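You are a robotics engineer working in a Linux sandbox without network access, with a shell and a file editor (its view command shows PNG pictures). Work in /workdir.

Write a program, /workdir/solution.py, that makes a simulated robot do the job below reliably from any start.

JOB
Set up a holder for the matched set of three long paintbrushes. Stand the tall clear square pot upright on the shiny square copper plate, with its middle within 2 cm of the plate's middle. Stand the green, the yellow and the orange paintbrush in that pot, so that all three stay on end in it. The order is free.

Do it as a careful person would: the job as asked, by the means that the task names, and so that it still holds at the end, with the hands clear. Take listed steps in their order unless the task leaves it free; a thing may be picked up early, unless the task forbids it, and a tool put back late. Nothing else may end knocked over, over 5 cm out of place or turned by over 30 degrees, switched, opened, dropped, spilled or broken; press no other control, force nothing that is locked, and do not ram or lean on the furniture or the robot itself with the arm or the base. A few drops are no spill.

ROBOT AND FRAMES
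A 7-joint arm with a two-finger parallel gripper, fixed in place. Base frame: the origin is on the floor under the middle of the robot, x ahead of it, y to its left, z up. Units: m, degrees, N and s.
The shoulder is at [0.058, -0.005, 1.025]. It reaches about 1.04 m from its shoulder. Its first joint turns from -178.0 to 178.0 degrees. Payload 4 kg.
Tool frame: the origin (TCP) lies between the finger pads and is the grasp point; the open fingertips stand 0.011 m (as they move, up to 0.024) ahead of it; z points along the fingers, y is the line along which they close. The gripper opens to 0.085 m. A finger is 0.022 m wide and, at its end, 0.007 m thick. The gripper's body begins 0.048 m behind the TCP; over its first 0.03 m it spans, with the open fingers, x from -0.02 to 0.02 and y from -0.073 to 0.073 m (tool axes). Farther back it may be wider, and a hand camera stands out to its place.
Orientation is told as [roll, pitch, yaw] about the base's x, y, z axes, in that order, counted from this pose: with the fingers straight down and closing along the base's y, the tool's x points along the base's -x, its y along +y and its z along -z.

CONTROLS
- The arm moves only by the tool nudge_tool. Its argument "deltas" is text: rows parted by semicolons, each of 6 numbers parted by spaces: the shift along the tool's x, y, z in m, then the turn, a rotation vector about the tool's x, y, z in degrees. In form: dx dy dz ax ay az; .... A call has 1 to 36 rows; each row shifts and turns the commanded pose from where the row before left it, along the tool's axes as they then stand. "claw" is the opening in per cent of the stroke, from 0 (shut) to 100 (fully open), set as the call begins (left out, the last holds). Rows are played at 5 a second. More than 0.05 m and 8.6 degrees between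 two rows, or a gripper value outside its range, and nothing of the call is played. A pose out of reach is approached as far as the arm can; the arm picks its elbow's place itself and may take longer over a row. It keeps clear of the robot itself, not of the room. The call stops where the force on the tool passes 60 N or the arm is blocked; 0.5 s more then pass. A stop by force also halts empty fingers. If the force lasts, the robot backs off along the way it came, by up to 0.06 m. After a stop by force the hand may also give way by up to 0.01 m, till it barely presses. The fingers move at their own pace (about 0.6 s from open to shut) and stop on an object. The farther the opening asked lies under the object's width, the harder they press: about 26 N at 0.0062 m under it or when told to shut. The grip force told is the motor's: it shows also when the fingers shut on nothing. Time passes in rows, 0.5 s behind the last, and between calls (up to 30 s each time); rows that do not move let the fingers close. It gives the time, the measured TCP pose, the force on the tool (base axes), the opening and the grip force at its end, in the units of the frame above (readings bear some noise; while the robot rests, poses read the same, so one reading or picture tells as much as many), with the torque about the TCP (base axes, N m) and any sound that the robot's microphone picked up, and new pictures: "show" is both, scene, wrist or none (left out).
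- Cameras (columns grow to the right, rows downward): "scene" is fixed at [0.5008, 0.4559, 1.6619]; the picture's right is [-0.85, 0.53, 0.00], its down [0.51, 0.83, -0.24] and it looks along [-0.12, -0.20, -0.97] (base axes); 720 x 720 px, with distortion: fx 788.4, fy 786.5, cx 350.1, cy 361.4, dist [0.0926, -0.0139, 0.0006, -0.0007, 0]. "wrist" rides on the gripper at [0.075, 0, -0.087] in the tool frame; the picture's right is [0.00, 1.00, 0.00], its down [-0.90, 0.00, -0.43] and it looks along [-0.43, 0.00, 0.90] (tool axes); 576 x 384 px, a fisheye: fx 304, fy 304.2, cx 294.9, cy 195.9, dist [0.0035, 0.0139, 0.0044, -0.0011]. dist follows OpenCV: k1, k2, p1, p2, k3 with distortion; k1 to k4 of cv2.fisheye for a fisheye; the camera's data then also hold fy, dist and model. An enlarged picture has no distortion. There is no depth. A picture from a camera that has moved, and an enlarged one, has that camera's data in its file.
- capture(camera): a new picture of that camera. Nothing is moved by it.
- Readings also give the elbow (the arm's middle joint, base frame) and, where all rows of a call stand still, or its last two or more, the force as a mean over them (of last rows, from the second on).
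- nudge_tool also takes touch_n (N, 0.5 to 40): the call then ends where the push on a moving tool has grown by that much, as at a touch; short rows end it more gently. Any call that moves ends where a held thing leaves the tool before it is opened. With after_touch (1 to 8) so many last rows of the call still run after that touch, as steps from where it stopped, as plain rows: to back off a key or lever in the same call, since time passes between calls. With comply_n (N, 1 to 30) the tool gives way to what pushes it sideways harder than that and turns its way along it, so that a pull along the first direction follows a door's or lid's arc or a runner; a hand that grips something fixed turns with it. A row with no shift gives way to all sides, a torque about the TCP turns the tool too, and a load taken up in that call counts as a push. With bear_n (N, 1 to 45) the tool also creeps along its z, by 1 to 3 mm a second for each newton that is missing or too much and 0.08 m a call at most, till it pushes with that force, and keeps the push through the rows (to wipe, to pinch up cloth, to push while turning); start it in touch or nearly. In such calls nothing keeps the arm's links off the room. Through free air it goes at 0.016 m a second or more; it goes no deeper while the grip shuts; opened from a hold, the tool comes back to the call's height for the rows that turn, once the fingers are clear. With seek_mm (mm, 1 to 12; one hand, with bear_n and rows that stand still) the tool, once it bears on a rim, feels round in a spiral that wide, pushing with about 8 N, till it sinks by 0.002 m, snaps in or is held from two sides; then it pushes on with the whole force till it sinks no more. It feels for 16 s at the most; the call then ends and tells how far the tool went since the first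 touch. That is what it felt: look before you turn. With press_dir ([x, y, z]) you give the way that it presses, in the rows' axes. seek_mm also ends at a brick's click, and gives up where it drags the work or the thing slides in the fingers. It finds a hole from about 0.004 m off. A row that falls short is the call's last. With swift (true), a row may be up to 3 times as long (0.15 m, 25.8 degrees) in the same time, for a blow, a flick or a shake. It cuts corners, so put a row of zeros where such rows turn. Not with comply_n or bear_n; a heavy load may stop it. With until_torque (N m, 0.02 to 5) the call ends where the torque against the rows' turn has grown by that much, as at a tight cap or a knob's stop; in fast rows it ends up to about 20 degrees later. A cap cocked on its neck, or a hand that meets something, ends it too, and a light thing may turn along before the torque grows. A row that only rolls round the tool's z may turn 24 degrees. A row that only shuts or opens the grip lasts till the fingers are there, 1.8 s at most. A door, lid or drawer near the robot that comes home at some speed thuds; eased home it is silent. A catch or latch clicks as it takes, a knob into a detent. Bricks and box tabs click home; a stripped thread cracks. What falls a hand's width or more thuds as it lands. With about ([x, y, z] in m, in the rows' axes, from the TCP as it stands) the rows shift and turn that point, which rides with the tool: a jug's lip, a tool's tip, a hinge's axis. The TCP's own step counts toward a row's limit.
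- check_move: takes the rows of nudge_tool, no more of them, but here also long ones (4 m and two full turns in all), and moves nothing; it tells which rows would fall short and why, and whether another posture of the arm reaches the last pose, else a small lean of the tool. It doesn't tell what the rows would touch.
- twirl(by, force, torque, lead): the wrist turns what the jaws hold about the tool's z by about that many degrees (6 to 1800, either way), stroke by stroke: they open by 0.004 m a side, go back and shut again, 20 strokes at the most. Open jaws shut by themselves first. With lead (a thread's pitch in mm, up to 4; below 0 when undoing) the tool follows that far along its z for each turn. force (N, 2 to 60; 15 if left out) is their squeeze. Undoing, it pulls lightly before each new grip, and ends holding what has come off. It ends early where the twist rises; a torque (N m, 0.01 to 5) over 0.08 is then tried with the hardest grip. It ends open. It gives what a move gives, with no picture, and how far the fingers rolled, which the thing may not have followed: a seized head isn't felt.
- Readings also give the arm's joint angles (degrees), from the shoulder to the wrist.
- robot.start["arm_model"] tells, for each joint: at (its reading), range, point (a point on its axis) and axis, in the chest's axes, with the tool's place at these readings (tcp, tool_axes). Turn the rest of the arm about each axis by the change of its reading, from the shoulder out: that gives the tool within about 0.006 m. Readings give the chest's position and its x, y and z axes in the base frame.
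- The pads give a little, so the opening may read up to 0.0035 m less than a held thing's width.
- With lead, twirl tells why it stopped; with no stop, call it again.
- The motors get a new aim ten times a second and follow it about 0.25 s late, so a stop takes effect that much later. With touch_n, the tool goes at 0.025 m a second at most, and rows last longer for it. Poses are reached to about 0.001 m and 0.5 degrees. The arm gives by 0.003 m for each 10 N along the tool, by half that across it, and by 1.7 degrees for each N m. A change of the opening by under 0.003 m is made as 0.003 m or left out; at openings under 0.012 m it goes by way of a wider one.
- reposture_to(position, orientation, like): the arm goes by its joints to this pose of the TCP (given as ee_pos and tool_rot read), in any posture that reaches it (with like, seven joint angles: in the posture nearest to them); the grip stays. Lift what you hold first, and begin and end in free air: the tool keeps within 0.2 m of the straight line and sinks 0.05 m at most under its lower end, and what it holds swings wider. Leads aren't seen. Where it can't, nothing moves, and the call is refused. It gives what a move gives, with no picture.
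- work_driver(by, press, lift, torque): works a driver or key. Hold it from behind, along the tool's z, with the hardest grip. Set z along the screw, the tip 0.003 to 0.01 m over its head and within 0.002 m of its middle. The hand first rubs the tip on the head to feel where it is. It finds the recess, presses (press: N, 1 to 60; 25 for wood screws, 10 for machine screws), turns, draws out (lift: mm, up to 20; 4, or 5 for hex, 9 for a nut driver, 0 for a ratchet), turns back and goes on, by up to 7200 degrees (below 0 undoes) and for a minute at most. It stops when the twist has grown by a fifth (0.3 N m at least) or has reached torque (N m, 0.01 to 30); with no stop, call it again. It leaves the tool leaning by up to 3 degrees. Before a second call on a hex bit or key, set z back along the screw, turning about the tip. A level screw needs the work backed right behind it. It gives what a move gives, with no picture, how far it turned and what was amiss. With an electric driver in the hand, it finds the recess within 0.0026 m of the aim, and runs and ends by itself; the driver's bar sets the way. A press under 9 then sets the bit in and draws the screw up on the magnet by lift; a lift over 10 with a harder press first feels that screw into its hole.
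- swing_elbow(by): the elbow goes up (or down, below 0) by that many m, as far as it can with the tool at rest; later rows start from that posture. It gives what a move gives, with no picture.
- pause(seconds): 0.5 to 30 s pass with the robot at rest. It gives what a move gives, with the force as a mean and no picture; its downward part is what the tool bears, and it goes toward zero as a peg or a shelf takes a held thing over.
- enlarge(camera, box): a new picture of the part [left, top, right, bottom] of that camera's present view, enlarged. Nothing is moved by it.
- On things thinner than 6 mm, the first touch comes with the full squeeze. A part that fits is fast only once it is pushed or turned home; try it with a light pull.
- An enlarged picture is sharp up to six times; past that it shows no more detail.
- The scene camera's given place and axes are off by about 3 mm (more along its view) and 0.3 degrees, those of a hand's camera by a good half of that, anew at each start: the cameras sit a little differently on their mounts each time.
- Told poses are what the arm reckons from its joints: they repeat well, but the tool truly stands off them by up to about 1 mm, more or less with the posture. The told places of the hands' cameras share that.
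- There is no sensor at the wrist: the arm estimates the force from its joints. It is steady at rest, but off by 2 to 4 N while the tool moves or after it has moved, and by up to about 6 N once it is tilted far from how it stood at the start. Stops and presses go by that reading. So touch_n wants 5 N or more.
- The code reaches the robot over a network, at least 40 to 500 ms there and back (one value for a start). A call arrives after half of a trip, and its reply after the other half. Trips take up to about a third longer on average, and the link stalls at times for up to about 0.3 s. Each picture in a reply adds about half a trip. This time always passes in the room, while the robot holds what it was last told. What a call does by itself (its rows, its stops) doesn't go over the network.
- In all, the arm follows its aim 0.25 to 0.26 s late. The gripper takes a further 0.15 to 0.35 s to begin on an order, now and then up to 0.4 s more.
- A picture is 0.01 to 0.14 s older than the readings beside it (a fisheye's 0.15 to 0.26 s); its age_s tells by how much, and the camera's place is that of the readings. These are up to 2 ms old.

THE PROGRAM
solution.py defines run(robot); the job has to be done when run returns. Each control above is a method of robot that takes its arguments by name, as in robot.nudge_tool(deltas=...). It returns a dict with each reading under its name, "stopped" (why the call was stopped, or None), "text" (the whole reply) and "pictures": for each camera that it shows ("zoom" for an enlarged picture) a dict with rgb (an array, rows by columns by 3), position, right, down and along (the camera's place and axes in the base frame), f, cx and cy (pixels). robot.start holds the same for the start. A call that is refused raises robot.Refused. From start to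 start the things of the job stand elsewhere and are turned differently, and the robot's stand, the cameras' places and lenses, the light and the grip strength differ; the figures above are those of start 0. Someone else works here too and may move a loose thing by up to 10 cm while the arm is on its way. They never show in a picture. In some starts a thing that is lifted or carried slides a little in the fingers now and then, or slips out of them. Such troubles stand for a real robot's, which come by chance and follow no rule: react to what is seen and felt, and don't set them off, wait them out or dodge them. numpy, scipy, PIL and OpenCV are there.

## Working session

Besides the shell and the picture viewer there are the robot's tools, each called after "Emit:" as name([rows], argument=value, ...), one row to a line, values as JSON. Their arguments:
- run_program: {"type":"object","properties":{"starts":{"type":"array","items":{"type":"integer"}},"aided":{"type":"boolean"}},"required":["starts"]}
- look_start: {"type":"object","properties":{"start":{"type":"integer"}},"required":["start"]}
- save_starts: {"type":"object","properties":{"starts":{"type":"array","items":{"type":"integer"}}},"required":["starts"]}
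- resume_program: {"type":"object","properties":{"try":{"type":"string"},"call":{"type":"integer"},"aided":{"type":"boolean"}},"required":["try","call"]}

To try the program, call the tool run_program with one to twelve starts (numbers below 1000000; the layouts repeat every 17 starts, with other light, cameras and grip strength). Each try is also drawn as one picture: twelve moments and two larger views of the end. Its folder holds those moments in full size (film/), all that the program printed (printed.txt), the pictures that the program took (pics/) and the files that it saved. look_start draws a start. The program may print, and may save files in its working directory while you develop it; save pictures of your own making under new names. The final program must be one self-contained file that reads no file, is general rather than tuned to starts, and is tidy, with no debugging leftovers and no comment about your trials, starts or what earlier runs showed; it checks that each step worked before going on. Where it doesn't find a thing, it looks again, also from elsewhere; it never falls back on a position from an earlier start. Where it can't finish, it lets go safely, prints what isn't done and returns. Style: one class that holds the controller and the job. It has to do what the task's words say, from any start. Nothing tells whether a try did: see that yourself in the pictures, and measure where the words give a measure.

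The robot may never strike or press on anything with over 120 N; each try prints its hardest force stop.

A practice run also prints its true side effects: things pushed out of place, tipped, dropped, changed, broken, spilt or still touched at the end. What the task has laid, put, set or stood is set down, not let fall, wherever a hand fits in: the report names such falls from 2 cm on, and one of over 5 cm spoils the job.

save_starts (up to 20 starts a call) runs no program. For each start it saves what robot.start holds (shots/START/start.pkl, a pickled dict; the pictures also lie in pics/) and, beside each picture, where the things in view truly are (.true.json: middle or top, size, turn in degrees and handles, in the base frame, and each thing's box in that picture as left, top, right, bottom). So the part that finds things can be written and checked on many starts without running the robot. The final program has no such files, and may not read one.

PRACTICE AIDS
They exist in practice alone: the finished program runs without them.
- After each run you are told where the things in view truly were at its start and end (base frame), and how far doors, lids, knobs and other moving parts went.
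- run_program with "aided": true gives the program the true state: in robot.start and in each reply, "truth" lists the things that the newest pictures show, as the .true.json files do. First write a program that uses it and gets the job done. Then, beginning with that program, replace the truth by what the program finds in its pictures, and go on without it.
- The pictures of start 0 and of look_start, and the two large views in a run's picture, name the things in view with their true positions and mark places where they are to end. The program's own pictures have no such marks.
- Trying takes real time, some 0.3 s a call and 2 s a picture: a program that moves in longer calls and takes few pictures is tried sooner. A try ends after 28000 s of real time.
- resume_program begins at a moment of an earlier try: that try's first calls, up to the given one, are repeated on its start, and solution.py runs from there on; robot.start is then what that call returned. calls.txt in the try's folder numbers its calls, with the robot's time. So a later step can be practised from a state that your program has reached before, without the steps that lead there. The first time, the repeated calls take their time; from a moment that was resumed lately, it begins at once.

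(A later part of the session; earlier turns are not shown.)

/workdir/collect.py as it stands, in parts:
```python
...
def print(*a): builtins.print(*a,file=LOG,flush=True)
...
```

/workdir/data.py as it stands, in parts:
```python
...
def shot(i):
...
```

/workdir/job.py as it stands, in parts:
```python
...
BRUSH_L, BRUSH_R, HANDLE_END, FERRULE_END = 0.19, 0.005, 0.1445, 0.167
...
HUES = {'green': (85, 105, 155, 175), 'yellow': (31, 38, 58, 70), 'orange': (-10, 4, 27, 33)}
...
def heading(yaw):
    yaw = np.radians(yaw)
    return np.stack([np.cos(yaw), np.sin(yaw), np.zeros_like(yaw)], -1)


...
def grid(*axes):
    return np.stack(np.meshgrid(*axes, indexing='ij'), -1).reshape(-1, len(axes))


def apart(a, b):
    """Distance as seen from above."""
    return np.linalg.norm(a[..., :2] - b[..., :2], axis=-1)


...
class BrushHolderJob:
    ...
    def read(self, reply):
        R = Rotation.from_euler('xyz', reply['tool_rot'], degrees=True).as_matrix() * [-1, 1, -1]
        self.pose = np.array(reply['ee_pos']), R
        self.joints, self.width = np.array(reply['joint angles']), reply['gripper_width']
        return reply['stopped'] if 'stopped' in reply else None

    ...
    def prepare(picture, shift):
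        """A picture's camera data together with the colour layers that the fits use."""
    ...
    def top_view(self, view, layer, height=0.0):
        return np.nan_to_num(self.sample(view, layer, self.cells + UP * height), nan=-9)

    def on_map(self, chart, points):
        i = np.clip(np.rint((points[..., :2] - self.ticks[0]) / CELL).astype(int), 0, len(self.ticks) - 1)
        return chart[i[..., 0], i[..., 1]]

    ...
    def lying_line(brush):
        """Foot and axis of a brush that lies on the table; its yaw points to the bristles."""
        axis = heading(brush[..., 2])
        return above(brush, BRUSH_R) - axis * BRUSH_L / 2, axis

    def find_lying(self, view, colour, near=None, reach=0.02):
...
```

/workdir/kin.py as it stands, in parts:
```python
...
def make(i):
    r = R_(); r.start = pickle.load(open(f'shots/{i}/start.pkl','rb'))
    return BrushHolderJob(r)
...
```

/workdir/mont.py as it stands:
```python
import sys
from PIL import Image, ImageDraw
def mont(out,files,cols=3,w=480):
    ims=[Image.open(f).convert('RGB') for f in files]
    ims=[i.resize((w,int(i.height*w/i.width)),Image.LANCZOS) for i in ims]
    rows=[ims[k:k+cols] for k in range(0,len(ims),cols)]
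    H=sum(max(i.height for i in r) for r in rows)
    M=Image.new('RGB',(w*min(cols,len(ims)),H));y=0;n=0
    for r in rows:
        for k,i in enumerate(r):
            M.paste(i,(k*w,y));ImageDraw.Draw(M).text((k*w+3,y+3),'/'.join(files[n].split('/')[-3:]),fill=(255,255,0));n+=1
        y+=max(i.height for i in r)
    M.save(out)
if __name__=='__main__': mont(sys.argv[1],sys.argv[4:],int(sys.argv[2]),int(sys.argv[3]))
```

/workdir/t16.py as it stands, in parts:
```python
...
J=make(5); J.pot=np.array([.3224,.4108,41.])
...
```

```bash
cd /workdir && sed -n 330,900p job.py
```

```text
    def on_map(self, chart, points):
        i = np.clip(np.rint((points[..., :2] - self.ticks[0]) / CELL).astype(int), 0, len(self.ticks) - 1)
        return chart[i[..., 0], i[..., 1]]

    def map_table(self, view, things):
        """Maps the bare table, learning its colour from around the given things."""
        cool, light = (cv2.medianBlur(self.top_view(view, layer), 3) for layer in ('cool', 'light'))
        near = np.any([apart(self.cells, thing) < 0.07 for thing in things], 0) & (light > -9)
        require(near.any(), 'the table is not seen')
        bare = np.uint8((cv2.medianBlur(cool, 5) > np.median(cool[near]) - 0.11) & (light < np.median(light[near]) + 0.5))
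        _, labels, stats, _ = cv2.connectedComponentsWithStats(cv2.morphologyEx(bare, cv2.MORPH_OPEN, np.ones((9, 9))))
        require(len(stats) > 1, 'the table is not seen')
        outline = cv2.convexHull(cv2.findNonZero(np.uint8(labels == 1 + stats[1:, cv2.CC_STAT_AREA].argmax())))
        table = cv2.fillConvexPoly(np.zeros_like(bare), outline, 1)
        self.margin = cv2.distanceTransform(table, cv2.DIST_L2, 3) * CELL
        self.room = cv2.distanceTransform(bare | np.uint8(self.margin < 0.01), cv2.DIST_L2, 3) * CELL

    def fit(self, score, seeds, spread):
        """Refines the best few seeds of score(rows, blur); gives the best row and its score."""
        if not len(seeds):
            return None, 0.0
        rough = np.concatenate([score(seeds[i:i + 2000], 2.0) for i in range(0, len(seeds), 2000)])
        best = []
        for _ in range(4):
            best.append(seeds[rough.argmax()])
            rough[(np.abs(seeds - best[-1]) < 3 * np.array(spread)).all(1)] = -9
        best = np.array(best)
        for size in np.geomspace(1, 0.04, 16):
            trials = best[:, None] + np.vstack([np.zeros(len(spread)), self.random.normal(0, spread, (47, len(spread))) * size])
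            values = score(trials.reshape(-1, len(spread)), 1 + size).reshape(len(best), -1)
            best = trials[np.arange(len(best)), values.argmax(1)]
        return best[values.max(1).argmax()], float(values.max())

    def box_edges(self, view, boxes, width, low, high, blur):
        """For upright square boxes (x, y, yaw and, if lifted, by how much): points on the top, bottom and upright
        edges, a step across each edge away from the box, and the length with which each edge shows in the outline."""
        half, middle = width / 2, above(boxes, (low + high) / 2 + boxes[:, 3:].sum(1, keepdims=True))[:, None]
        out = heading(boxes[:, 2:3] + 90 * np.arange(4))
        side, rise = np.roll(out, -1, 1), np.zeros_like(out) + UP * (high - low) / 2
        facing = (out * (view['position'] - middle)).sum(2) > half
        centres = np.concatenate([out * half + rise, out * half - rise, (out + side) * (half - 0.0012)], 1)
        spans = np.concatenate([side * half, side * half, rise], 1)
        in_outline = np.concatenate([~facing, facing, facing != np.roll(facing, -1, 1)], 1)
        rays = middle + centres - view['position']
        across = np.cross(spans, unit(rays))
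        lengths = np.linalg.norm(across, axis=2) + 1e-9
        gap = blur * np.maximum(0.001, 1.3 * np.linalg.norm(rays, axis=2) / view['f'])
        across *= (np.where((across * centres).sum(2) < 0, -gap, gap) / lengths)[..., None]
        points = (middle + centres)[:, :, None] + spans[:, :, None] * np.linspace(-0.8, 0.8, 8)[:, None]
        return points, across[:, :, None], in_outline * lengths

    def contrast(self, view, layer, points, across, scale):
        inner, outer = self.sample(view, layer, points - across), self.sample(view, layer, points + across)
        return np.nan_to_num(np.tanh((inner - outer) / scale)).mean(2)

    def pot_score(self, view, pots, blur):
        """The pot is milkier than what lies around it, and its rim is a light line."""
        points, across, lengths = self.box_edges(view, pots, POT_W, 0, POT_H, blur)
        outline = (self.contrast(view, 'milky', points, across, 0.6) * lengths).sum(1) / lengths.sum(1)
        half_wall = unit(across[:, :4]) * 0.0015
        inner, rim, outer = (self.sample(view, 'light', points[:, :4] - half_wall + k * (across[:, :4] + half_wall))
                             for k in (-1, 0, 1))
        return 0.75 * outline + 0.25 * np.nan_to_num(np.tanh((rim - np.maximum(inner, outer)) / 0.1)).mean((1, 2))

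    def plate_score(self, view, plates, blur):
        """The plate is copper-coloured, or glares, right up to all its four edges."""
        points, across, _ = self.box_edges(view, plates, PLATE_W, PLATE_H / 2, PLATE_H, blur)
        edges = self.contrast(view, 'warm', points[:, :4], across[:, :4], 0.12)
        inside = 0.75 * points[:, :4] + 0.25 * above(plates, PLATE_H)[:, None, None]
        copper = np.nan_to_num(self.sample(view, 'copper', inside)).mean((1, 2))
        return 0.5 * edges.mean(1) + 0.2 * edges.min(1) + 0.3 * copper

    def brush_score(self, view, colour, feet, axes, blur, least_shown=0.8):
        """A brush is a tapered line of its colour, then a colourless ferrule, then tan bristles."""
        s = np.arange(-0.009, 0.2, 0.003)
        handle, hair = (s > 0) & (s < HANDLE_END), (s > FERRULE_END) & (s < BRUSH_L)
        ferrule, radius = (s > HANDLE_END) & (s < FERRULE_END), np.interp(s, *BRUSH_PROFILE)
        line = feet[:, None] + axes[:, None] * s[:, None]
        rays = line - view['position']
        gap = blur * np.maximum(np.linalg.norm(rays, axis=2) / view['f'], 0.001) + (blur - 1) * 0.002
        offsets = np.stack([0 * gap + 0.55 * radius, gap + radius], 2)
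        sideways = unit(np.cross(axes, rays[:, 0]))[:, None, None]
        points = line[:, :, None] + sideways * np.concatenate([offsets, -offsets], 2)[..., None]

        def ridge(layer, part):
            values = self.sample(view, layer, points)
            shown = np.isfinite(values[:, part]).all(2).sum(1)
            values = np.nan_to_num(values)
            inner, outer = values[..., 0::2].mean(2), values[..., 1::2].max(2)
            strength = np.maximum(0.8 * inner[:, part].sum(1) / np.maximum(shown, 1), 0.075)
            return np.clip((inner - outer) / strength[:, None], -1, 1) / np.maximum(shown, least_shown * part.sum())[:, None]

        paint, tan = ridge(colour, handle), ridge('bristle', hair)
        shaft = paint[:, handle].sum(1) - np.abs(paint[:, ferrule | (s < 0)]).sum(1)
        head = tan[:, hair].sum(1) - np.maximum(tan[:, ferrule | (s > BRUSH_L)], 0).sum(1)
        return shaft * (0.5 + 0.5 * np.maximum(head, 0))

    def box_seeds(self, mask, near, reach):
        """Places and turns for a square: around near, or else wherever the mask has a fitting patch."""
        if near is None:
            depth = cv2.distanceTransform(np.uint8(mask()), cv2.DIST_L2, 3)[::2, ::2] * CELL
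            places = self.cells[::2, ::2, :2][(depth > 0.016) & (depth < 0.055)]
        else:
            places = near[:2] + grid(*[np.arange(-reach, reach + 0.001, 0.004)] * 2)
        return np.c_[np.repeat(places, 9, 0), np.tile(np.arange(0, 90, 10), len(places))]

    def find_plate(self, view, near=None, reach=0.02):
        seeds = self.box_seeds(lambda: self.top_view(view, 'copper', PLATE_H) > 0.3, near, reach)
        return self.fit(lambda rows, blur: self.plate_score(view, rows, blur), seeds, [0.003, 0.003, 5])

    def find_pot(self, view, near=None, reach=0.02):
        def lighter_than_the_table():
            light = self.top_view(view, 'light', POT_H / 2)
            ground = cv2.morphologyEx(cv2.blur(light, (5, 5)), cv2.MORPH_OPEN, np.ones((55, 55)))
            return cv2.medianBlur(light, 5) > np.maximum(ground, -2.3) + 0.3

        seeds = self.box_seeds(lighter_than_the_table, near, reach)
        return self.fit(lambda rows, blur: self.pot_score(view, rows, blur), seeds, [0.003, 0.003, 5])

    def find_pot_height(self, view):
        """How high the pot between the fingers hangs over the table."""
        seeds = np.r_[self.pose[0][:2], angles(self.pose[1])[0], 0] + grid(
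            *[[-0.004, 0, 0.004]] * 2, [0], np.arange(-0.002, 0.03, 0.003))
        pot, score = self.fit(lambda rows, blur: self.pot_score(view, rows, blur), seeds, [0.002, 0.002, 1, 0.002])
        require(score > 0.3, 'the pot is not seen between the fingers')
        return pot[3]

    def tint(self, view, place):
        return np.median(self.sample(view, 'cool', above(place) + grid(*[np.linspace(-0.02, 0.02, 9)] * 2, [0])))

    @staticmethod
    def lying_line(brush):
        """Foot and axis of a brush that lies on the table; its yaw points to the bristles."""
        axis = heading(brush[..., 2])
        return above(brush, BRUSH_R) - axis * BRUSH_L / 2, axis

    def find_lying(self, view, colour, near=None, reach=0.02):
        if near is None:
            paint = np.maximum(self.top_view(view, colour, BRUSH_R), 0)
            thin = cv2.morphologyEx(paint, cv2.MORPH_TOPHAT, np.ones((7, 7))) > 0.07
            lines = cv2.HoughLinesP(np.uint8(thin.T), 1, np.pi / 180, 14, minLineLength=16, maxLineGap=4)
            ends = self.ticks[lines.reshape(-1, 2, 2)] if lines is not None else np.zeros((0, 2, 2))
            i, turn, slide = grid(np.arange(len(ends)), [-2, 0, 2, 178, 180, 182], np.arange(-0.02, 0.07, 0.006)).T
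            ends = ends[i.astype(int)]
            yaw = azimuth(ends[:, 1] - ends[:, 0]) + turn
            seeds = np.c_[ends.mean(1) + heading(yaw)[:, :2] * slide[:, None], yaw]
        else:
            seeds = near + grid(*[np.arange(-reach, reach + 0.001, 0.003)] * 2, np.arange(-6, 7, 3))

        def score(rows, blur):
            feet, axes = self.lying_line(rows)
            along = np.clip(((above(self.pot) - feet) * axes).sum(1), 0, BRUSH_L)[:, None]
            outside_pot = apart(feet + axes * along, self.pot) > POT_W / 2 - 0.003
            return self.brush_score(view, colour, feet, axes, blur, 0.8 if near is None else 0.5) * outside_pot

        return self.fit(score, seeds, [0.003, 0.003, 2])

    def find_standing(self, side, top, colour):
        """Foot and axis of that brush if it stands in the pot, else None. The view from the side decides;
        the one from the top helps to tell how it leans."""
        sides = heading(self.pot[2] + np.array([0, 90]))

        def line(rows):  # rows: where the brush meets the pot's floor, and where its mouth
            feet = above(self.pot, PLATE_H + POT_FLOOR) + np.clip(rows[:, :2], -0.028, 0.028) @ sides
            return feet, unit(above(self.pot, PLATE_H + POT_H) + np.clip(rows[:, 2:], -0.026, 0.026) @ sides - feet)

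        def score(rows, blur, help_from_top=0.5):  # the pot tints what is in it, so the colour is judged above its rim
            feet, axes = line(rows)
            paint = self.sample(side, colour, feet[:, None] + axes[:, None] * np.linspace(0.122, 0.138, 6)[:, None])
            shape = self.brush_score(side, colour, feet, axes, blur) + help_from_top * self.brush_score(top, colour, feet, axes, blur)
            return shape * (0.2 + 0.8 * ramp(np.nan_to_num(paint).mean(1), 0.02, 0.15))

        seeds = grid(*[np.linspace(-0.026, 0.026, 7)] * 4)
        best, _ = self.fit(score, seeds[np.abs(seeds[:, 2:]).max(1) > 0.02], [0.005, 0.005, 0.003, 0.003])
        return tuple(part[0] for part in line(best[None])) if score(best[None], 1, 0)[0] > 0.18 else None

    def find_slide(self, view, colour, held):
        """How far a brush has moved toward its foot from where it should be held (foot and axis in tool axes)."""
        p, R = self.pose

        def score(rows, blur):  # rows: the slide, and a shift toward one finger
            feet = p + (held[0] - held[1] * rows[:, :1] + rows[:, 1:] * [0, 1, 0]) @ R.T
            return self.brush_score(view, colour, feet, np.tile(R @ held[1], (len(rows), 1)), blur, 0.5)

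        best, value = self.fit(score, grid(np.arange(-0.02, 0.021, 0.002), np.arange(-0.006, 0.007, 0.002)), [0.002, 0.001])
        return best[0], value

    def locate(self, find, sure, least):
        """Finds a thing in this round's pictures, adding pictures from the wrist while in doubt."""
        best = None, 0.0
        for i, aside in enumerate((None, 0, -35, 35)):
            if i == len(self.views):
                bearing = self.work_bearing + aside
                self.travel((self.shoulder * [1, 1, 0] + 0.52 * heading(bearing) + UP * TRAVEL_Z, attitude(bearing, 25)))
                self.grip(FULL_OPENING)
                self.views.append(self.look('wrist'))
            best = max(best, find(self.views[i]), key=lambda found: found[1])
            if best[1] > sure:
                break
        return best[0] if best[1] > least else None

    # ------------------------------------------------------------------ the pot

    def survey(self):
        """Finds the pot and the plate anew."""
        self.park()
        scene = self.look('scene')
        self.views = [scene]
        if self.just_set:  # the hand knows where it left the pot better than the scene camera does
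            seen, score = self.find_pot(scene, self.pot)
            if score > 0.55 and apart(seen, self.pot) < 0.02:
                self.scene_shift = self.scene_shift + above(self.pot) - above(seen)
                scene['position'] = scene['position'] + above(self.pot) - above(seen)
            self.just_set = False

        def seek_pot(view):
            unmoved = self.find_pot(view, self.pot) if self.pot is not None else (None, 0.0)
            return unmoved if unmoved[1] > 0.6 else max(unmoved, self.find_pot(view), key=lambda found: found[1])

        pot = self.locate(seek_pot, 0.55, 0.45)
        require(pot is not None, 'the pot is not found standing')
        self.standing = {colour: (foot + above(pot) - above(self.pot), axis) for colour, (foot, axis) in self.standing.items()}
        self.pot = pot

        def seek_plate(view):
            bare = self.find_plate(view)
            if bare[1] > 0.75 or self.plate is None or apart(self.plate, pot) > 0.06:
                return bare
            covered, score = self.find_plate(view, self.plate, 0.06)  # the pot dims the plate and hides its edges
            return covered, score + (0.45 if self.tint(view, covered) < self.bare_tint - 0.055 else 0.05)

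        plate = self.locate(seek_plate, 0.75, 0.6)
        require(plate is not None, 'the plate is not found')
        self.plate = plate
        if apart(pot, plate) > 0.08:
            self.bare_tint = self.tint(scene, pot)

    def approach_yaw(self, place):
        """The direction from which the arm reaches over a place most easily with a level hand."""
        return self.bearing(place) + np.interp(apart(place, self.shoulder), [0.36, 0.5, 0.65], [88, 74, 60])

    def pot_grasp(self, yaw, tilt):
        """The poses in which the hand waits before the pot, holds it, and holds it on the plate."""
        yaw = yaw + wrap(self.pot[2] - yaw, 90)
        grasp = above(self.pot, POT_H - 0.025), attitude(yaw, tilt)
        final_yaw = yaw + wrap(self.approach_yaw(self.plate) - yaw, 90)
< truncated lines 247-280 >
...t slipped out of the fingers')
            height = self.find_pot_height(self.look('wrist')) - table
            if height < 0.6 * CARRY_LIFT:
                lift = lift + UP * (CARRY_LIFT - max(height, 0))
                require(lift[2] < CARRY_LIFT + 0.026, 'the pot is sliding out of the fingers')
                self.move([shifted(leg[-1], lift)], 0.008)

    def set_pot(self):
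        self.map_table(self.views[0], [self.pot, self.plate, (self.pot + self.plate) / 2])
        self.grip(FULL_OPENING)
        self.travel(self.aloft((above(self.plate, 0.23), attitude(self.bearing(self.plate), 5)), 0))
        plate, score = self.find_plate(self.look('wrist'), self.plate)
        require(score > (0.6 if apart(self.pot, self.plate) > 0.12 else 0.3), 'the plate is not where it was seen')
        self.plate = plate

        choice = self.choose_pot_grasp()
        self.travel(self.pot_grasp(*choice)[0])
        pot, score = self.find_pot(self.look('wrist'), self.pot)
        require(score > 0.4, 'the pot is not where it was seen')
        self.pot = pot
        hover, grasp, goal = self.pot_grasp(*choice)
        self.move([hover])
        require(self.feel([grasp]) < 0.004, 'the fingers met something on their way to the pot')
        pot, score = self.find_pot(self.look('wrist'), self.pot, 0.012)
        require(score > 0.3 and apart(pot, self.pot) < 0.007, 'the pot is no longer between the fingers')
        self.rest_height = grasp[0][2]
        self.grip(POT_W - 0.01)
        require(abs(self.width - POT_W) < 0.006, 'the pot was not gripped by its sides')

        self.carry_pot(grasp, goal)
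        self.feel([shifted(goal, -0.005 * UP)], 0.0015)
        self.release(FULL_OPENING)
        self.move([shifted(self.pose, -0.09 * goal[1][:, 2])], 0.02)

        view, expected = self.look('wrist'), np.r_[goal[0][:2], angles(goal[1])[0]]
        pot, score = self.find_pot(view, expected)
        require(score > 0.4, 'the pot does not stand where it was set down')
        pot = expected if apart(pot, expected) < 0.006 else pot
        self.standing, self.pot, self.just_set = {}, pot, True

    def release(self, opening):
        self.grip(opening)
        self.rest_height, self.way_back = None, []

    def let_go(self):
        """Sets down whatever the hand holds."""
        if self.rest_height is None:
            return
        if self.width > 0.003:
            if self.way_back:
                self.play(self.rows(self.way_back, 0.02, 7))
            self.feel([(np.r_[self.pose[0][:2], self.rest_height], self.pose[1])], 0.003)
        self.release(self.width + (0.02 if self.width > 0.03 else 0.01))

    # ------------------------------------------------------------------ the brushes

    def side_yaw(self):
        """The direction, square to the pot's sides, from which brushes are put in."""
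        yaw = self.approach_yaw(self.pot)
        return yaw + wrap(self.pot[2] - yaw, 90)

    def inspection_pose(self):
        return above(self.pot, 0.195) - 0.11 * heading(self.side_yaw()), attitude(self.side_yaw(), 70)

    def inspect(self):
        """Finds the brushes that stand in the pot, from the side and from above."""
        self.grip(FULL_OPENING)
        side, top = self.look('wrist'), self.look('scene')
        found = {colour: self.find_standing(side, top, colour) for colour in HUES}
        self.standing = {colour: line for colour, line in found.items() if line is not None}

    def find_brushes(self):
        """The places of the brushes that lie on the table; those in the pot are kept in self.standing."""
        seen = {colour: self.find_lying(self.views[0], colour) for colour in HUES}
        lying = {colour: place for colour, (place, score) in seen.items() if score > 0.7}
        if any(colour not in lying and colour not in self.standing for colour in HUES):
            self.travel(self.inspection_pose())
            self.inspect()
        self.standing = {colour: line for colour, line in self.standing.items() if colour not in lying}
        for colour in HUES:
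            if colour not in lying and colour not in self.standing:
                lying[colour] = self.locate(lambda view: self.find_lying(view, colour), 0.7, 0.55)
        return {colour: place for colour, place in lying.items() if place is not None}

    def brush_grasp(self, brush, length, tilt, turn):
        """The pose that pinches a lying brush that far from its foot, the fingertips just off the table."""
        foot, axis = self.lying_line(brush)
        R = attitude(brush[2] + turn, tilt)
        depth = FINGERTIP - (BRUSH_R - 0.0008 - 0.011 * abs(R[2, 0])) / abs(R[2, 2])
        return foot + axis * length - R[:, 2] * depth, R

    def choose_brush_grasp(self, colour, brush):
        """(length, tilt, turn) and whether the brush can go into the pot from that grasp or must be shifted first."""
        def cost(option):
            (length, tilt, turn), direct = option
            p, R = self.brush_grasp(brush, length, tilt, turn)
            fingers = p + R[:, 2] * FINGERTIP + grid([-0.012, -0.004, 0.004, 0.012], [-0.023, -0.018, -0.013, 0.013, 0.018, 0.023], [0]) @ R.T
            blocked = np.mean(self.on_map(self.room, fingers) == 0)
            tries = sum(c == colour and apart(place, brush) < 0.005 and abs(grasp[0] - length) < 0.012 and grasp[2] == turn
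                        for c, place, grasp in self.tried)
            preference = abs(length - 0.153) * 20 if direct else 1 + abs(length - 0.1) * 5
            return preference + abs(tilt + 2) / 40 + 12 * blocked + 0.7 * tries

        options = [(grasp, True) for grasp in itertools.product((0.153, 0.146, 0.139), (0, -10, -20, 10), [0])]
        options += [(grasp, False) for grasp in itertools.product(np.arange(0.02, 0.161, 0.02), (0, -12, 12, -22, 22), (0, 180))]
        for grasp, direct in sorted(options, key=cost):
            pose = self.brush_grasp(brush, *grasp)
            if self.clearance([shifted(pose, UP * 0.2), pose], BRUSH_OPENING) > 0.008 and self.in_reach(pose):
                self.tried.append((colour, brush, grasp))
                return grasp, direct
        raise RuntimeError(f'the {colour} brush is out of reach')

    def plan_insertion(self, held):
        """Poses before the pot, over its mouth and in it. The brush leans away from the hand, in a free lane."""
        forward, left = heading(self.side_yaw() + np.array([0, 90]))
        floor, mouth = above(self.pot, PLATE_H + POT_FLOOR), above(self.pot, PLATE_H + POT_H)
        in_hand = np.c_[held[1], [0, 1, 0], np.cross(held[1], [0, 1, 0])]
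        best = -1, None
        for height, rim_ahead, lane in itertools.product((0.018, 0.085), (0.016, 0.009), (1, -1, 0, 0.4, -0.4)):
            foot = floor - 0.015 * forward + 0.014 * lane * left
            axis = unit(mouth + rim_ahead * forward + 0.019 * lane * left - foot)
            sideways = unit(np.cross(forward, axis))
            R = np.c_[axis, sideways, np.cross(axis, sideways)] @ in_hand.T
            entry = mouth + UP * height - 0.008 * forward + 0.008 * lane * left
            path = [(point - R @ held[0], R) for point in (entry - 0.1 * forward, entry, foot)]
            room = min(self.clearance(path, 0.009, held), self.clearance(path[-1:], BRUSH_OPENING))
            if room > 0.004:
                return path
            best = max(best, (room, path), key=lambda option: option[0])
        return best[1]

    def staging_places(self, direct):
        """Places (x, y, yaw) for a brush near the pot, well inside the table and clear of things; the best first."""
        feet = self.cells[::8, ::8].reshape(-1, 3)
        feet = feet[(np.abs(apart(feet, self.shoulder) - 0.55) < 0.13) & (self.on_map(self.margin, feet) > 0)]
        yaws = self.approach_yaw(feet)
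        strips = feet[:, None] + heading(yaws)[:, None] * np.linspace(0, BRUSH_L, 15)[:, None]
        middles = strips.mean(1)
        cost = (4 * np.maximum(0.16 - self.on_map(self.margin, middles), 0)
                + (4 if direct else 30) * np.maximum(0.03 - self.on_map(self.room, strips), 0).mean(1)
                + 10 * (apart(strips, self.pot).min(1) < 0.1)
                + apart(middles, above(self.pot) - 0.24 * heading(self.side_yaw())))
        ranked = np.c_[middles[:, :2], yaws][np.argsort(cost)]
        return ranked[np.arange(int(np.sqrt(len(ranked) / 2))) ** 2]

    def plan_carry(self, grasp, held, direct):
        """Legs that take a brush just over the table to a staging place and turn it there.
        For a direct grasp they go on: they raise it on its foot and bring it before the pot."""
        middle = held[0] + held[1] * BRUSH_L / 2
        insertion = self.plan_insertion(held) if direct else []
        least_room = min(0.012, self.clearance([grasp], 0.009, held) - 0.003)
        for lift, place in itertools.product((CARRY_LIFT, 0.2), self.staging_places(direct)):
            start = self.aloft(shifted(grasp, UP * lift), 0) if lift > CARRY_LIFT else shifted(grasp, UP * lift)
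            R = about_vertical(place[2] - azimuth(grasp[1] @ held[1])) @ grasp[1]
            level = above(place, BRUSH_R + CARRY_LIFT) - R @ middle, R
            over = shifted(level, UP * (lift - CARRY_LIFT))
            away = shifted(start, 0.4 * (over[0] + R @ middle - start[0] - start[1] @ middle))
            legs = [[start], [away, *self.sweep(away, over, middle, self.turn_to(over)), level]]
            if direct:
                before, raised = insertion[0], about_vertical(place[2] - self.side_yaw()) @ insertion[0][1]
                upright = level[0] + R @ held[0] - raised @ held[0], raised
                low = np.r_[before[0][:2], upright[0][2]], before[1]
                legs += [self.sweep(level, upright, held[0]), [*self.sweep(upright, low, held[0]), before]]
            path = [grasp] + [pose for leg in legs for pose in leg]
            if self.clearance(path, 0.009, held) > least_room and self.can_follow(path + insertion[1:]):
                return legs
        raise RuntimeError('the arm finds no way to carry the brush from this grasp')

    def carry(self, path, colour, step=0.025):
        try:
            self.move(path, step)
        finally:
            require(self.width > 0.006, f'the {colour} brush slipped from its grip')

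    def take_brush(self, colour, brush):
        choice, direct = self.choose_brush_grasp(colour, brush)
        self.grip(0.06)
        self.travel(self.aloft(shifted(self.brush_grasp(brush, *choice), UP * 0.07), 0))
        brush, score = self.find_lying(self.look('wrist'), colour, brush)
        require(score > 0.65, f'the {colour} brush is not where it was seen')
        grasp, (foot, axis) = self.brush_grasp(brush, *choice), self.lying_line(brush)
        held = (foot - grasp[0]) @ grasp[1], axis @ grasp[1]
        legs = self.plan_carry(grasp, held, direct)

        self.grip(BRUSH_OPENING)
        self.move([shifted(grasp, UP * 0.045)])
        require(self.feel([shifted(grasp, UP * 0.004)]) < 0.003 and self.feel([grasp], 0.002) < 0.002,
                f'the fingers met something on their way to the {colour} brush')
        seen, score = self.find_lying(self.look('wrist'), colour, brush, 0.012)
        require(score > 0.25 and apart(seen, brush) < 0.007, f'the {colour} brush is no longer between the fingers')
        self.rest_height = grasp[0][2]
        self.grip(0)
        require(0.006 < self.width < 0.012, f'the {colour} brush was not gripped')
        seat = self.find_slide(self.look('wrist'), colour, held)

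        self.carry(legs[0], colour, 0.01)
        self.carry(legs[1], colour)
        if not direct:
            self.let_go()
            return
        for leg in legs[2:]:
            self.way_back = [self.pose] + self.way_back
            self.carry(leg, colour)
            self.way_back = leg[-2::-1] + self.way_back
        self.put_in(colour, held, seat)

    def put_in(self, colour, held, seat):
        """Lowers the brush into the pot, provided that it still sits in the fingers as when it was gripped."""
        scene = self.look('scene')
        require(self.find_pot(scene, self.pot, 0.11)[1] < max(0.55, self.find_pot(scene, self.pot, 0.004)[1] + 0.2),
                'the pot is not where it was seen')
        slide, score = self.find_slide(self.look('wrist'), colour, held)
        require(abs(slide - seat[0]) < 0.003 and score > 0.75 * seat[1], f'the {colour} brush has shifted in the fingers')
        before, entry, inside = self.plan_insertion(held)
        self.way_back = [before] + self.way_back
        self.carry([entry], colour, 0.02)
        self.way_back = [entry] + self.way_back
        short = self.feel([shifted(inside, UP * 0.008)])
        if short < 0.003:
            self.feel([shifted(inside, -UP * 0.002)], 0.002)
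        require(short < 0.02 or self.width < 0.003, f'the {colour} brush met something on its way into the pot')
        self.release(BRUSH_OPENING)
        self.move([shifted(self.pose, -0.05 * self.pose[1][:, 2])], 0.012)
        self.move([self.inspection_pose()])
        self.inspect()
        require(colour in self.standing, f'the {colour} brush is not seen in the pot')

    # ------------------------------------------------------------------ the job

    def next_step(self):
        """Looks at the table and does the next open thing; False once nothing more can be done."""
        self.survey()
        if apart(self.pot, self.plate) > ON_PLATE:
            self.undone = ['the pot is not on the plate'] + [f'the {c} brush is not in the pot' for c in HUES if c not in self.standing]
            self.set_pot()
            return True
        lying = self.find_brushes()
        self.undone = [f'the {c} brush is not in the pot' + ('' if c in lying else ' and was not found')
                       for c in HUES if c not in self.standing]
        if not lying:
            return False
        self.map_table(self.views[0], list(lying.values()))
        attempts = [colour for colour, _, _ in self.tried]
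        colour = min(lying, key=lambda c: apart(lying[c], self.pot) + 0.1 * attempts.count(c))
        self.take_brush(colour, lying[colour])
        return True

    def run(self):
        setbacks = 0
        for _ in range(ROUNDS):
            try:
                self.let_go()
                if setbacks == PATIENCE or not self.next_step():
                    break
                setbacks = 0
            except (RuntimeError, self.robot.Refused) as setback:
                print(f'Setback: {setback}.')
                setbacks += 1
        try:
            self.let_go()
            self.park()
        except (RuntimeError, self.robot.Refused) as setback:
            self.undone.append(f'the hand is not clear ({setback})')
        print('Not done: ' + '; '.join(self.undone) + '.' if self.undone else
              'Done: the pot stands on the plate with the three brushes in it.')


def run(robot):
    BrushHolderJob(robot).run()
```

```bash
cd /workdir && cat devtail.py; echo ------; cat kin.py; echo ------; cat t8.py; echo ------; cat t15.py; echo ------; cat t16.py; echo -----; cat data.py; ls runs | tail -30
```

```text
# ---------------- development wrapper
import time as _time, traceback as _tb
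_LOG = open('log.txt', 'w')
def _log(*a): print(*a, file=_LOG, flush=True)
def _fmt(r):
    if isinstance(r, tuple): return '(' + ', '.join(_fmt(x) for x in r) + ')'
    if isinstance(r, np.ndarray): return np.array2string(r, precision=4, suppress_small=True)
    if isinstance(r, float): return '%.4f' % r
    return str(r)[:100]
def _wrap(name):
    f = getattr(BrushHolderJob, name)
    def g(self, *a, **k):
        t = _time.process_time()
        r = f(self, *a, **k)
        _log('   ', name, [x for x in a if isinstance(x, (str, float))], '' if name.startswith('plan') else _fmt(r), '%.1fs' % (_time.process_time() - t))
        return r
    setattr(BrushHolderJob, name, g)
for _n in 'find_pot_height tint find_pot find_plate find_lying find_standing find_slide choose_brush_grasp choose_pot_grasp feel can_follow plan_carry'.split(): _wrap(_n)
_read = BrushHolderJob.read
def _read2(self, reply):
    r = _read(self, reply)
    _log('t', reply['time_s'], _fmt(self.pose[0]), angles(self.pose[1]).round(), 'w', self.width, 'q', self.joints.round().astype(int), 'F', reply.get('contact_force'), (r or '')[:70])
    return r
BrushHolderJob.read = _read2
_req = require
def require(c, s):
    if not c: _log('SETBACK', s)
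    _req(c, s)
def _can_follow(self, path):
    rows = self.rows(path, 0.2, 40)[:36]
    r = self.robot.check_move(deltas='; '.join(rows))
    ok = 'would fall short' not in r
    if not ok:
        _log('CHECK', r['text'][:900].replace('\n', ' | '))
        poses = self.subdivide([self.pose, *path], 0.2, 40)[1:]
        if not getattr(self, '_dumped', 0):
            self._dumped = 1
            for i, (p, R) in enumerate(poses):
                q = self.posture((p, R))
                _log('      row', i + 1, _fmt(p), angles(R).round(), None if q is None else q.round())
    return ok
BrushHolderJob.can_follow = _can_follow
------
import numpy as np, pickle, job
from job import *
class R_:
    class Refused(Exception): pass
def make(i):
    r = R_(); r.start = pickle.load(open(f'shots/{i}/start.pkl','rb'))
    return BrushHolderJob(r)
if __name__ == '__main__':
    J = make(13)
    print(J.joint_range, J.shoulder)
    held = (np.array([-0.153,0,0.0196]), np.array([1.,0,0]))
    for r in (0.36,0.40,0.45,0.5,0.55,0.6,0.65,0.7,0.75):
        print('r', r, 'formula', round(J.approach_yaw(J.shoulder+r*heading(40.))-40))
        for psi in range(0,111,15):
            J.pot = np.r_[J.shoulder[:2]+r*heading(40.)[:2], 40+psi]
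            J.side_yaw = lambda: 40.+psi
            J.standing = {}
            path = J.plan_insertion(held)
            low = shifted(path[0], -UP*0.115)
            qs = [J.posture(p) for p in (low,*path)]
            print('   ', psi, *[('None'.ljust(30) if q is None else np.array2string(q.round().astype(int)).ljust(30)) for q in (qs[0],qs[2],qs[3])])
------
import pickle, numpy as np, json, cv2, glob
from kin import make
from job import *
J=make(7)
def loadpic(f):
    d=json.load(open(f[:-4]+'.json')); d['rgb']=cv2.imread(f)[...,::-1].copy(); return d
if __name__=='__main__':
  for i in range(9):
    r,p=pickle.load(open(f'runs/015_start7/s{i}.pkl','rb'))
    J.read(r); view=J.prepare(p['wrist'],0)
    seeds=np.r_[J.pose[0][:2],angles(J.pose[1])[0],0]+grid([-.004,0,.004],[-.004,0,.004],[0],np.arange(-0.002,0.04,0.003))
    print(i,J.pose[0],J.fit(lambda rows,blur:J.pot_score(view,rows,blur),seeds,[.002,.002,1,.002]))
  print(json.load(open('runs/014_start7/pics/033_scene.json')).keys())
------
from heldset import *
from kin import make
import sys
J=make(0)
fit=J.fit; last=[0]
def f2(*a):
    r=fit(*a); last[0]=a[0](r[0][None],1,0)[0] if len(r[0])==4 else 0; return r
J.fit=f2
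for run in sorted(glob.glob(sys.argv[1])):
    log=open(run+'/log.txt').read().split('\n')
    files=sorted(glob.glob(run+'/pics/*.png'))
    pairs=[(a,b) for a,b in zip(files[2:],files[3:]) if 'wrist' in a and 'scene' in b and int(b[-13:-10])-int(a[-13:-10])<=2 and loadpic(a)['position'][2]>.98 and loadpic(a)['along'][2]>-.8]
    idx=[i for i,l in enumerate(log) if "find_standing ['green']" in l]
    if len(idx)!=len(pairs): print(run,'mismatch',len(idx),len(pairs)); continue
    o=[]
    for i,(a,b) in zip(idx,pairs):
        l=[l for l in log[:i] if 'find_pot []' in l][-1]
        J.pot=np.array(re.search(r'\(\[(.*?)\]',l)[1].split(),float)
        w,s=J.prepare(loadpic(a),0),J.prepare(loadpic(b),0)
        ps,sc=J.find_pot(s,J.pot)
        if sc>.5: s['position'][:2]+=J.pot[:2]-ps[:2]
        for c in HUES:
            r=J.find_standing(w,s,c); o.append('%s%.2f'%(c[0].upper() if r else c[0],last[0]))
        o.append('|')
    print(run,' '.join(o))
------
from heldset import *
from kin import make
J=make(5); J.pot=np.array([.3224,.4108,41.])
pic=loadpic('runs/017_start5/pics/173_scene.png')
def f2(score,seeds,spread):
    near=(apart(seeds,true)<0.02)&(np.abs(wrap(seeds[:,2]+60.4))<6)
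    return near.sum(), (score(seeds[near],2.).max() if near.any() else 0)
J.fit=f2
rng=np.random.default_rng(1); v0=J.prepare(pic,0); R=[]
for k in range(400):
    sh=np.array([.006,-.0046,0])+rng.normal(0,.0015,3)*[1,1,0]
    true=np.array([.7124,.304,0])+sh
    R.append(J.find_lying({**v0,'position':v0['position']+sh},'orange'))
R=np.array(R); print(np.sort(R[:,1])[:20].round(2), np.sort(R[:,0])[:10])
-----
import pickle,json,numpy as np
def hd(a): a=np.radians(a); return np.array([np.cos(a),np.sin(a),0])
def shot(i):
    s=pickle.load(open(f'shots/{i}/start.pkl','rb'))
    T=json.load(open(f'shots/{i}/pics/000_scene.true.json'))['things']
    W=json.load(open(f'shots/{i}/pics/000_wrist.true.json'))['things']
    def parse(T):
        o={'b':[]}
        for t in T:
            if t['name']=='clear brush pot': o['pot']=(np.array(t['centre'])-[0,0,.059],t['yaw'])
            if t['name']=='copper plate': o['plate']=(np.array(t['centre']),t['yaw'])
            if t['name']=='paintbrush' and t['size'][0]>.18: o['b'].append((np.array(t['centre'])-.095*hd(t['yaw']),hd(t['yaw'])))
        return o
    return s,parse(T),parse(W)
007_start8
007_start9
008_start3
011_start13
011_start14
011_start15
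011_start16
011_start18
011_start25
012_start0
012_start13
013_start13
014_start13
014_start2
014_start7
014_start9
015_start7
016_start1
016_start3
016_start4
016_start5
016_start6
016_start7
017_start10
017_start11
017_start12
017_start3
017_start5
017_start6
017_start8
```

```bash
cd /workdir && sed -n 570,615p job.py; cat heldset.py; cat shots/5/pics/000_scene.true.json | head -60
```

```text
    def pot_grasp(self, yaw, tilt):
        """The poses in which the hand waits before the pot, holds it, and holds it on the plate."""
        yaw = yaw + wrap(self.pot[2] - yaw, 90)
        grasp = above(self.pot, POT_H - 0.025), attitude(yaw, tilt)
        final_yaw = yaw + wrap(self.approach_yaw(self.plate) - yaw, 90)
        return shifted(grasp, -0.09 * grasp[1][:, 2]), grasp, (above(self.plate, PLATE_H + POT_H - 0.025), attitude(final_yaw, tilt))

    def choose_pot_grasp(self):
        bearing = self.bearing(self.pot)
        options = itertools.product(self.pot[2] + 90 * np.arange(4), (0, 12, 24, 36, 60, 75))
        for yaw, tilt in sorted(options, key=lambda option: abs(wrap(option[0] - bearing)) / 4 + option[1]):
            poses = self.pot_grasp(yaw, tilt)
            if self.clearance(poses[:2], FULL_OPENING) > 0.002 and self.in_reach(*poses):
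                return yaw, tilt
        raise RuntimeError('the pot is out of reach')

    def pot_detour(self, start, goal):
        """A point to carry the pot by, so that it stays over bare table."""
        def cost(via):
            points = np.vstack([np.linspace(start, via, 15), np.linspace(via, goal, 15)])
            points = points[(apart(points, start) > 0.06) & (apart(points, goal) > 0.08)]
            room = np.minimum(self.on_map(self.room, points), self.on_map(self.margin, points))
            return np.maximum(0.055 - room, 0).sum() + 0.5 * apart(via, (start + goal) / 2)

        sideways = heading(azimuth(goal - start) + 90)
        return min(((start + goal) / 2 + sideways * offset for offset in np.arange(-0.08, 0.081, 0.02)), key=cost)

    def carry_pot(self, grasp, goal):
        """Carries the pot just over the table. Near the plate it goes step by step and raises the hand if the pot is
        seen to sink in the fingers, lest it shove the plate."""
        table = self.find_pot_height(self.look('wrist'))
        lift = UP * CARRY_LIFT
        self.move([shifted(grasp, lift)], 0.008)
        middle = self.pot_detour(grasp[0], goal[0]), goal[1]
        poses = self.subdivide([grasp, middle, shifted(goal, -UP * PLATE_H)], 0.02, 15)
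        first = next(i for i, pose in enumerate(poses) if apart(pose[0], goal[0]) < 0.125)
        for leg in [poses[:first + 1]] + [[pose] for pose in poses[first + 1:]]:
            self.move([shifted(pose, lift) for pose in leg], 0.021)
            require(self.width > POT_W - 0.006, 'the pot slipped out of the fingers')
            height = self.find_pot_height(self.look('wrist')) - table
            if height < 0.6 * CARRY_LIFT:
                lift = lift + UP * (CARRY_LIFT - max(height, 0))
                require(lift[2] < CARRY_LIFT + 0.026, 'the pot is sliding out of the fingers')
                self.move([shifted(leg[-1], lift)], 0.008)

import json, glob, re, numpy as np, cv2
from job import *
from t8 import loadpic
def held_items(pattern):
    out=[]
    for run in sorted(glob.glob(pattern)):
        try: log=open(run+'/log.txt').read().split('\n')
        except FileNotFoundError: continue
        last=None; entries=[]
        for l in log:
            m=re.match(r't (\S+) \[(.*?)\] \[(.*?)\] w (\S+)',l)
            if m: last=(np.array(m[2].split(),float),np.array(m[3].split(),float),float(m[4]))
            if 'find_held' in l: entries.append((last,re.search(r"'(\w+)'",l)[1],l.strip()))
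        pics=[(f,json.load(open(f[:-4]+'.json'))) for f in sorted(glob.glob(run+'/pics/*wrist.png'))]
        used=set()
        for (p,a,w),c,l in entries:
            R=attitude(*a); cam=p+R@[0.075,0,-0.087]
            d=[np.linalg.norm(np.array(j['position'])-cam)+(9 if f in used else 0) for f,j in pics]
            i=next(k for k in range(len(d)) if d[k]<min(d)+0.004); used.add(pics[i][0])
            out.append(dict(run=run,file=pics[i][0],prev=pics[i-1][0],p=p,R=R,colour=c,line=l,w=w))
    return out
if __name__=='__main__':
    import ds
    it=held_items('runs/01[246]_start*')
    ims=[loadpic(i['file'])['rgb'][120:,230:360] for i in it]
    for i in it: print(i['file'],i['line'][10:110])
    ds.sheet('v/held.png',ims,13,140,[i['run'][6:].replace('start','')+' '+i['line'].split('[')[3].split(']')[0].split()[-1] for i in it])
{"time_s": 0.0, "things": [{"name": "clear brush pot", "centre": [0.37, 0.547, 0.779], "size": [0.066, 0.066, 0.118], "yaw": 159.0, "tilt": 0, "foot_top_z": [0.72, 0.838], "box": [302, 510, 367, 585]}, {"name": "copper plate", "centre": [0.321, 0.406, 0.721], "size": [0.07, 0.07, 0.002], "yaw": 7.0, "tilt": 0, "foot_top_z": [0.72, 0.722], "box": [362, 426, 412, 477]}, {"name": "paintbrush", "centre": [0.504, 0.42, 0.724], "size": [0.19, 0.01, 0.01], "yaw": -37.0, "tilt": 9, "foot_top_z": [0.718, 0.731], "box": [226, 389, 309, 485]}, {"name": "clear pot", "top": [0.37, 0.547, 0.724], "size": [0.06, 0.06], "yaw": 159.0}, {"name": "paintbrush", "centre": [0.486, 0.219, 0.725], "size": [0.19, 0.01, 0.01], "yaw": -38.0, "tilt": 0, "foot_top_z": [0.719, 0.73], "box": [268, 266, 348, 359]}, {"name": "paintbrush", "centre": [0.714, 0.296, 0.725], "size": [0.19, 0.01, 0.01], "yaw": -60.0, "tilt": 0, "foot_top_z": [0.719, 0.73], "box": [135, 272, 170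, 388]}]}
```

View /workdir/runs/017_start5/pics/173_scene.png

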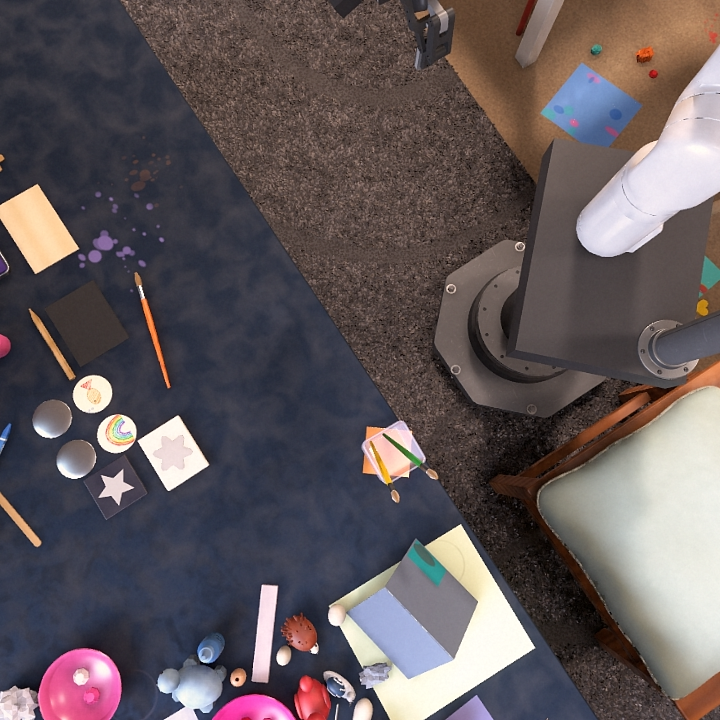

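```bash
cd /workdir && cp job.py job_017.py && python3 - <<'EOF'
s=open('job.py').read()
old=s[s.index("            paint = np.maximum(self.top_view(view, colour, BRUSH_R), 0)\n"):s.index("        else:\n            seeds = near + grid(*[np.arange(-reach, reach + 0.001, 0.003)] * 2, np.arange(-6, 7, 3))")]
new='''            paint = np.maximum(self.top_view(view, colour, BRUSH_R), 0)
            thin = np.minimum(cv2.morphologyEx(paint, cv2.MORPH_TOPHAT, np.ones((7, 7))), 0.2)
            places = self.cells[(thin > 0.06) & (apart(self.cells, self.shoulder) < 0.95)]
            yaws, steps = np.arange(0.0, 180, 2), np.linspace(-0.06, 0.06, 17)[:, None]
            cover = np.stack([self.on_map(thin, places[:, None] + heading(yaw) * steps).mean(1) for yaw in yaws], 1)
            handles = np.c_[places[:, :2], yaws[cover.argmax(1)]][cover.max(1) > 0.05]
            seeds = np.vstack([handles, handles + [0, 0, 180]])
            seeds[:, :2] += heading(seeds[:, 2])[:, :2] * (BRUSH_L - HANDLE_END) / 2
'''
s=s.replace(old,new)
open('job.py','w').write(s)
EOF
sed -i 's/range(400)/range(100)/' t16.py; time python3 t16.py
cat > t17.py <<'EOF'
from job import *
from kin import make
from data import shot
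import time,sys
res=[]
for i in range(int(sys.argv[1]),int(sys.argv[2])):
    s,T,W=shot(i); J=make(i); J.pot=np.r_[T['pot'][0][:2],T['pot'][1]]
    v=J.prepare(s['pictures']['scene'],0); o=[]
    for c in HUES:
        t=time.time(); b,sc=J.find_lying(v,c); t=time.time()-t
        if b is None: o.append(c[0]+' none'); continue
        f,a=J.lying_line(b)
        e=min([apart(f,ff)+0.1*np.linalg.norm(a-aa) for ff,aa in T['b']],default=9)
        o.append('%s %.2f e%.3f %.1fs'%(c[0],sc,e,t))
    print(i,len(T['b']),' | '.join(o),flush=True)
EOF
(python3 t17.py 0 29 > /tmp/a.txt &  python3 t17.py 29 57 > /tmp/b.txt; wait); cat /tmp/a.txt /tmp/b.txt
```

```text
[0.79 0.8  0.8  0.8  0.8  0.8  0.8  0.8  0.8  0.81 0.81 0.81 0.81 0.81
 0.82 0.82 0.82 0.82 0.82 0.82] [75. 76. 76. 76. 76. 76. 76. 76. 76. 76.]
0 3 g 0.95 e0.003 0.4s | y 0.91 e0.003 0.6s | o 0.87 e0.004 0.8s
1 3 g 0.68 e0.003 0.2s | y 0.93 e0.001 0.3s | o 0.93 e0.001 0.5s
2 3 g 0.90 e0.005 0.2s | y 0.92 e0.006 0.2s | o 0.91 e0.006 1.0s
3 3 g 0.78 e0.003 0.2s | y 0.92 e0.004 0.3s | o 0.91 e0.004 0.5s
4 3 g 0.89 e0.007 0.2s | y 0.95 e0.006 0.3s | o 0.92 e0.008 0.6s
5 3 g 0.89 e0.009 0.2s | y 0.88 e0.009 0.3s | o 0.87 e0.009 0.7s
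6 3 g 0.94 e0.008 0.2s | y 0.94 e0.008 0.3s | o 0.95 e0.009 0.5s
7 3 g 0.89 e0.007 0.3s | y 0.90 e0.008 0.3s | o 0.93 e0.006 0.4s
8 3 g 0.83 e0.002 0.2s | y 0.90 e0.003 0.3s | o 0.83 e0.001 0.7s
9 3 g 0.93 e0.003 0.2s | y 0.91 e0.004 0.5s | o 0.94 e0.003 0.6s
10 3 g 0.95 e0.003 0.2s | y 0.91 e0.005 0.3s | o 0.92 e0.005 0.5s
11 3 g 0.92 e0.004 0.4s | y 0.93 e0.004 0.3s | o 0.91 e0.005 0.5s
12 3 g 0.86 e0.003 0.2s | y 0.89 e0.003 0.4s | o 0.89 e0.004 0.4s
13 3 g 0.92 e0.008 0.2s | y 0.93 e0.009 0.3s | o 0.94 e0.006 0.3s
14 3 g 0.89 e0.008 0.2s | y 0.85 e0.007 0.2s | o 0.88 e0.008 0.3s
15 3 g 0.86 e0.010 0.2s | y 0.83 e0.008 0.3s | o 0.91 e0.011 0.6s
16 3 g 0.91 e0.004 0.2s | y 0.90 e0.002 0.3s | o 0.93 e0.006 0.5s
17 3 g 0.89 e0.008 0.2s | y 0.88 e0.008 0.3s | o 0.91 e0.009 0.6s
18 3 g 0.84 e0.006 0.2s | y 0.93 e0.008 0.3s | o 0.92 e0.008 0.6s
19 3 g 0.93 e0.002 0.3s | y 0.92 e0.003 0.3s | o 0.89 e0.003 0.5s
20 3 g 0.94 e0.004 0.3s | y 0.94 e0.005 0.3s | o 0.93 e0.004 0.3s
21 3 g 0.91 e0.012 0.2s | y 0.92 e0.012 0.3s | o 0.90 e0.010 0.6s
22 3 g 0.90 e0.006 0.2s | y 0.83 e0.006 0.2s | o 0.85 e0.007 0.5s
23 3 g 0.90 e0.006 0.4s | y 0.93 e0.008 0.3s | o 0.93 e0.008 0.7s
24 3 g 0.82 e0.005 0.3s | y 0.81 e0.006 0.3s | o 0.86 e0.003 0.6s
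25 3 g 0.91 e0.004 0.2s | y 0.91 e0.006 0.2s | o 0.93 e0.004 0.4s
26 3 g 0.88 e0.004 0.2s | y 0.86 e0.005 0.3s | o 0.90 e0.002 1.2s
27 3 g 0.93 e0.010 0.2s | y 0.89 e0.010 0.3s | o 0.90 e0.010 0.9s
28 3 g 0.94 e0.005 0.2s | y 0.94 e0.006 0.3s | o 0.93 e0.005 0.5s
29 3 g 0.89 e0.005 0.5s | y 0.91 e0.003 0.6s | o 0.90 e0.005 0.8s
30 3 g 0.80 e0.009 0.2s | y 0.84 e0.010 0.5s | o 0.78 e0.008 0.7s
31 3 g 0.93 e0.007 0.2s | y 0.87 e0.005 0.3s | o 0.91 e0.007 0.3s
32 3 g 0.89 e0.008 0.2s | y 0.89 e0.007 0.3s | o 0.92 e0.010 0.3s
33 3 g 0.93 e0.004 0.2s | y 0.88 e0.005 0.3s | o 0.89 e0.002 0.8s
34 3 g 0.93 e0.008 0.2s | y 0.90 e0.008 0.3s | o 0.92 e0.007 0.5s
35 3 g 0.84 e0.002 0.2s | y 0.93 e0.001 0.2s | o 0.94 e0.002 0.5s
36 3 g 0.92 e0.005 0.2s | y 0.93 e0.004 0.2s | o 0.94 e0.005 0.5s
37 3 g 0.92 e0.005 0.2s | y 0.88 e0.004 0.2s | o 0.96 e0.006 0.2s
38 3 g 0.92 e0.001 0.2s | y 0.91 e0.006 0.3s | o 0.93 e0.004 0.4s
39 3 g 0.93 e0.002 0.2s | y 0.88 e0.003 0.3s | o 0.92 e0.001 0.3s
40 3 g 0.92 e0.002 0.3s | y 0.93 e0.002 0.4s | o 0.93 e0.004 0.4s
41 3 g 0.17 e0.043 0.3s | y 0.37 e0.033 0.3s | o 0.82 e0.002 0.4s
42 3 g 0.93 e0.004 0.2s | y 0.91 e0.007 0.3s | o 0.90 e0.004 0.4s
43 3 g 0.92 e0.004 0.2s | y 0.92 e0.005 0.3s | o 0.91 e0.001 0.4s
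44 3 g 0.90 e0.009 0.2s | y 0.90 e0.008 0.3s | o 0.90 e0.009 1.0s
45 3 g 0.91 e0.006 0.2s | y 0.92 e0.009 0.3s | o 0.90 e0.005 0.9s
46 3 g 0.81 e0.002 0.2s | y 0.73 e0.005 0.3s | o 0.91 e0.002 0.6s
47 3 g 0.85 e0.008 0.3s | y 0.88 e0.008 0.5s | o 0.87 e0.009 0.6s
48 3 g 0.92 e0.006 0.2s | y 0.92 e0.006 0.4s | o 0.92 e0.005 0.9s
49 3 g 0.92 e0.002 0.2s | y 0.92 e0.003 0.3s | o 0.90 e0.003 0.4s
50 3 g 0.92 e0.007 0.2s | y 0.92 e0.008 0.3s | o 0.92 e0.006 0.5s
51 3 g 0.96 e0.006 0.2s | y 0.94 e0.004 0.2s | o 0.94 e0.006 0.7s
52 3 g 0.93 e0.006 0.2s | y 0.94 e0.006 0.4s | o 0.44 e0.003 0.5s
53 3 g 0.69 e0.004 0.2s | y 0.64 e0.007 0.3s | o 0.26 e0.383 0.5s
54 3 g 0.92 e0.007 0.2s | y 0.94 e0.005 0.3s | o 0.93 e0.006 0.5s
55 3 g 0.89 e0.011 0.2s | y 0.90 e0.012 0.3s | o 0.85 e0.011 0.7s
56 3 g 0.93 e0.009 0.4s | y 0.88 e0.008 0.2s | o 0.92 e0.007 0.4s
real	0m25.012s
user	0m23.056s
sys	0m0.660s
```

```bash
cd /workdir && python3 mont.py v/low.png 3 500 shots/41/pics/000_scene.png shots/52/pics/000_scene.png shots/53/pics/000_scene.png
```

```text
(no output)
```

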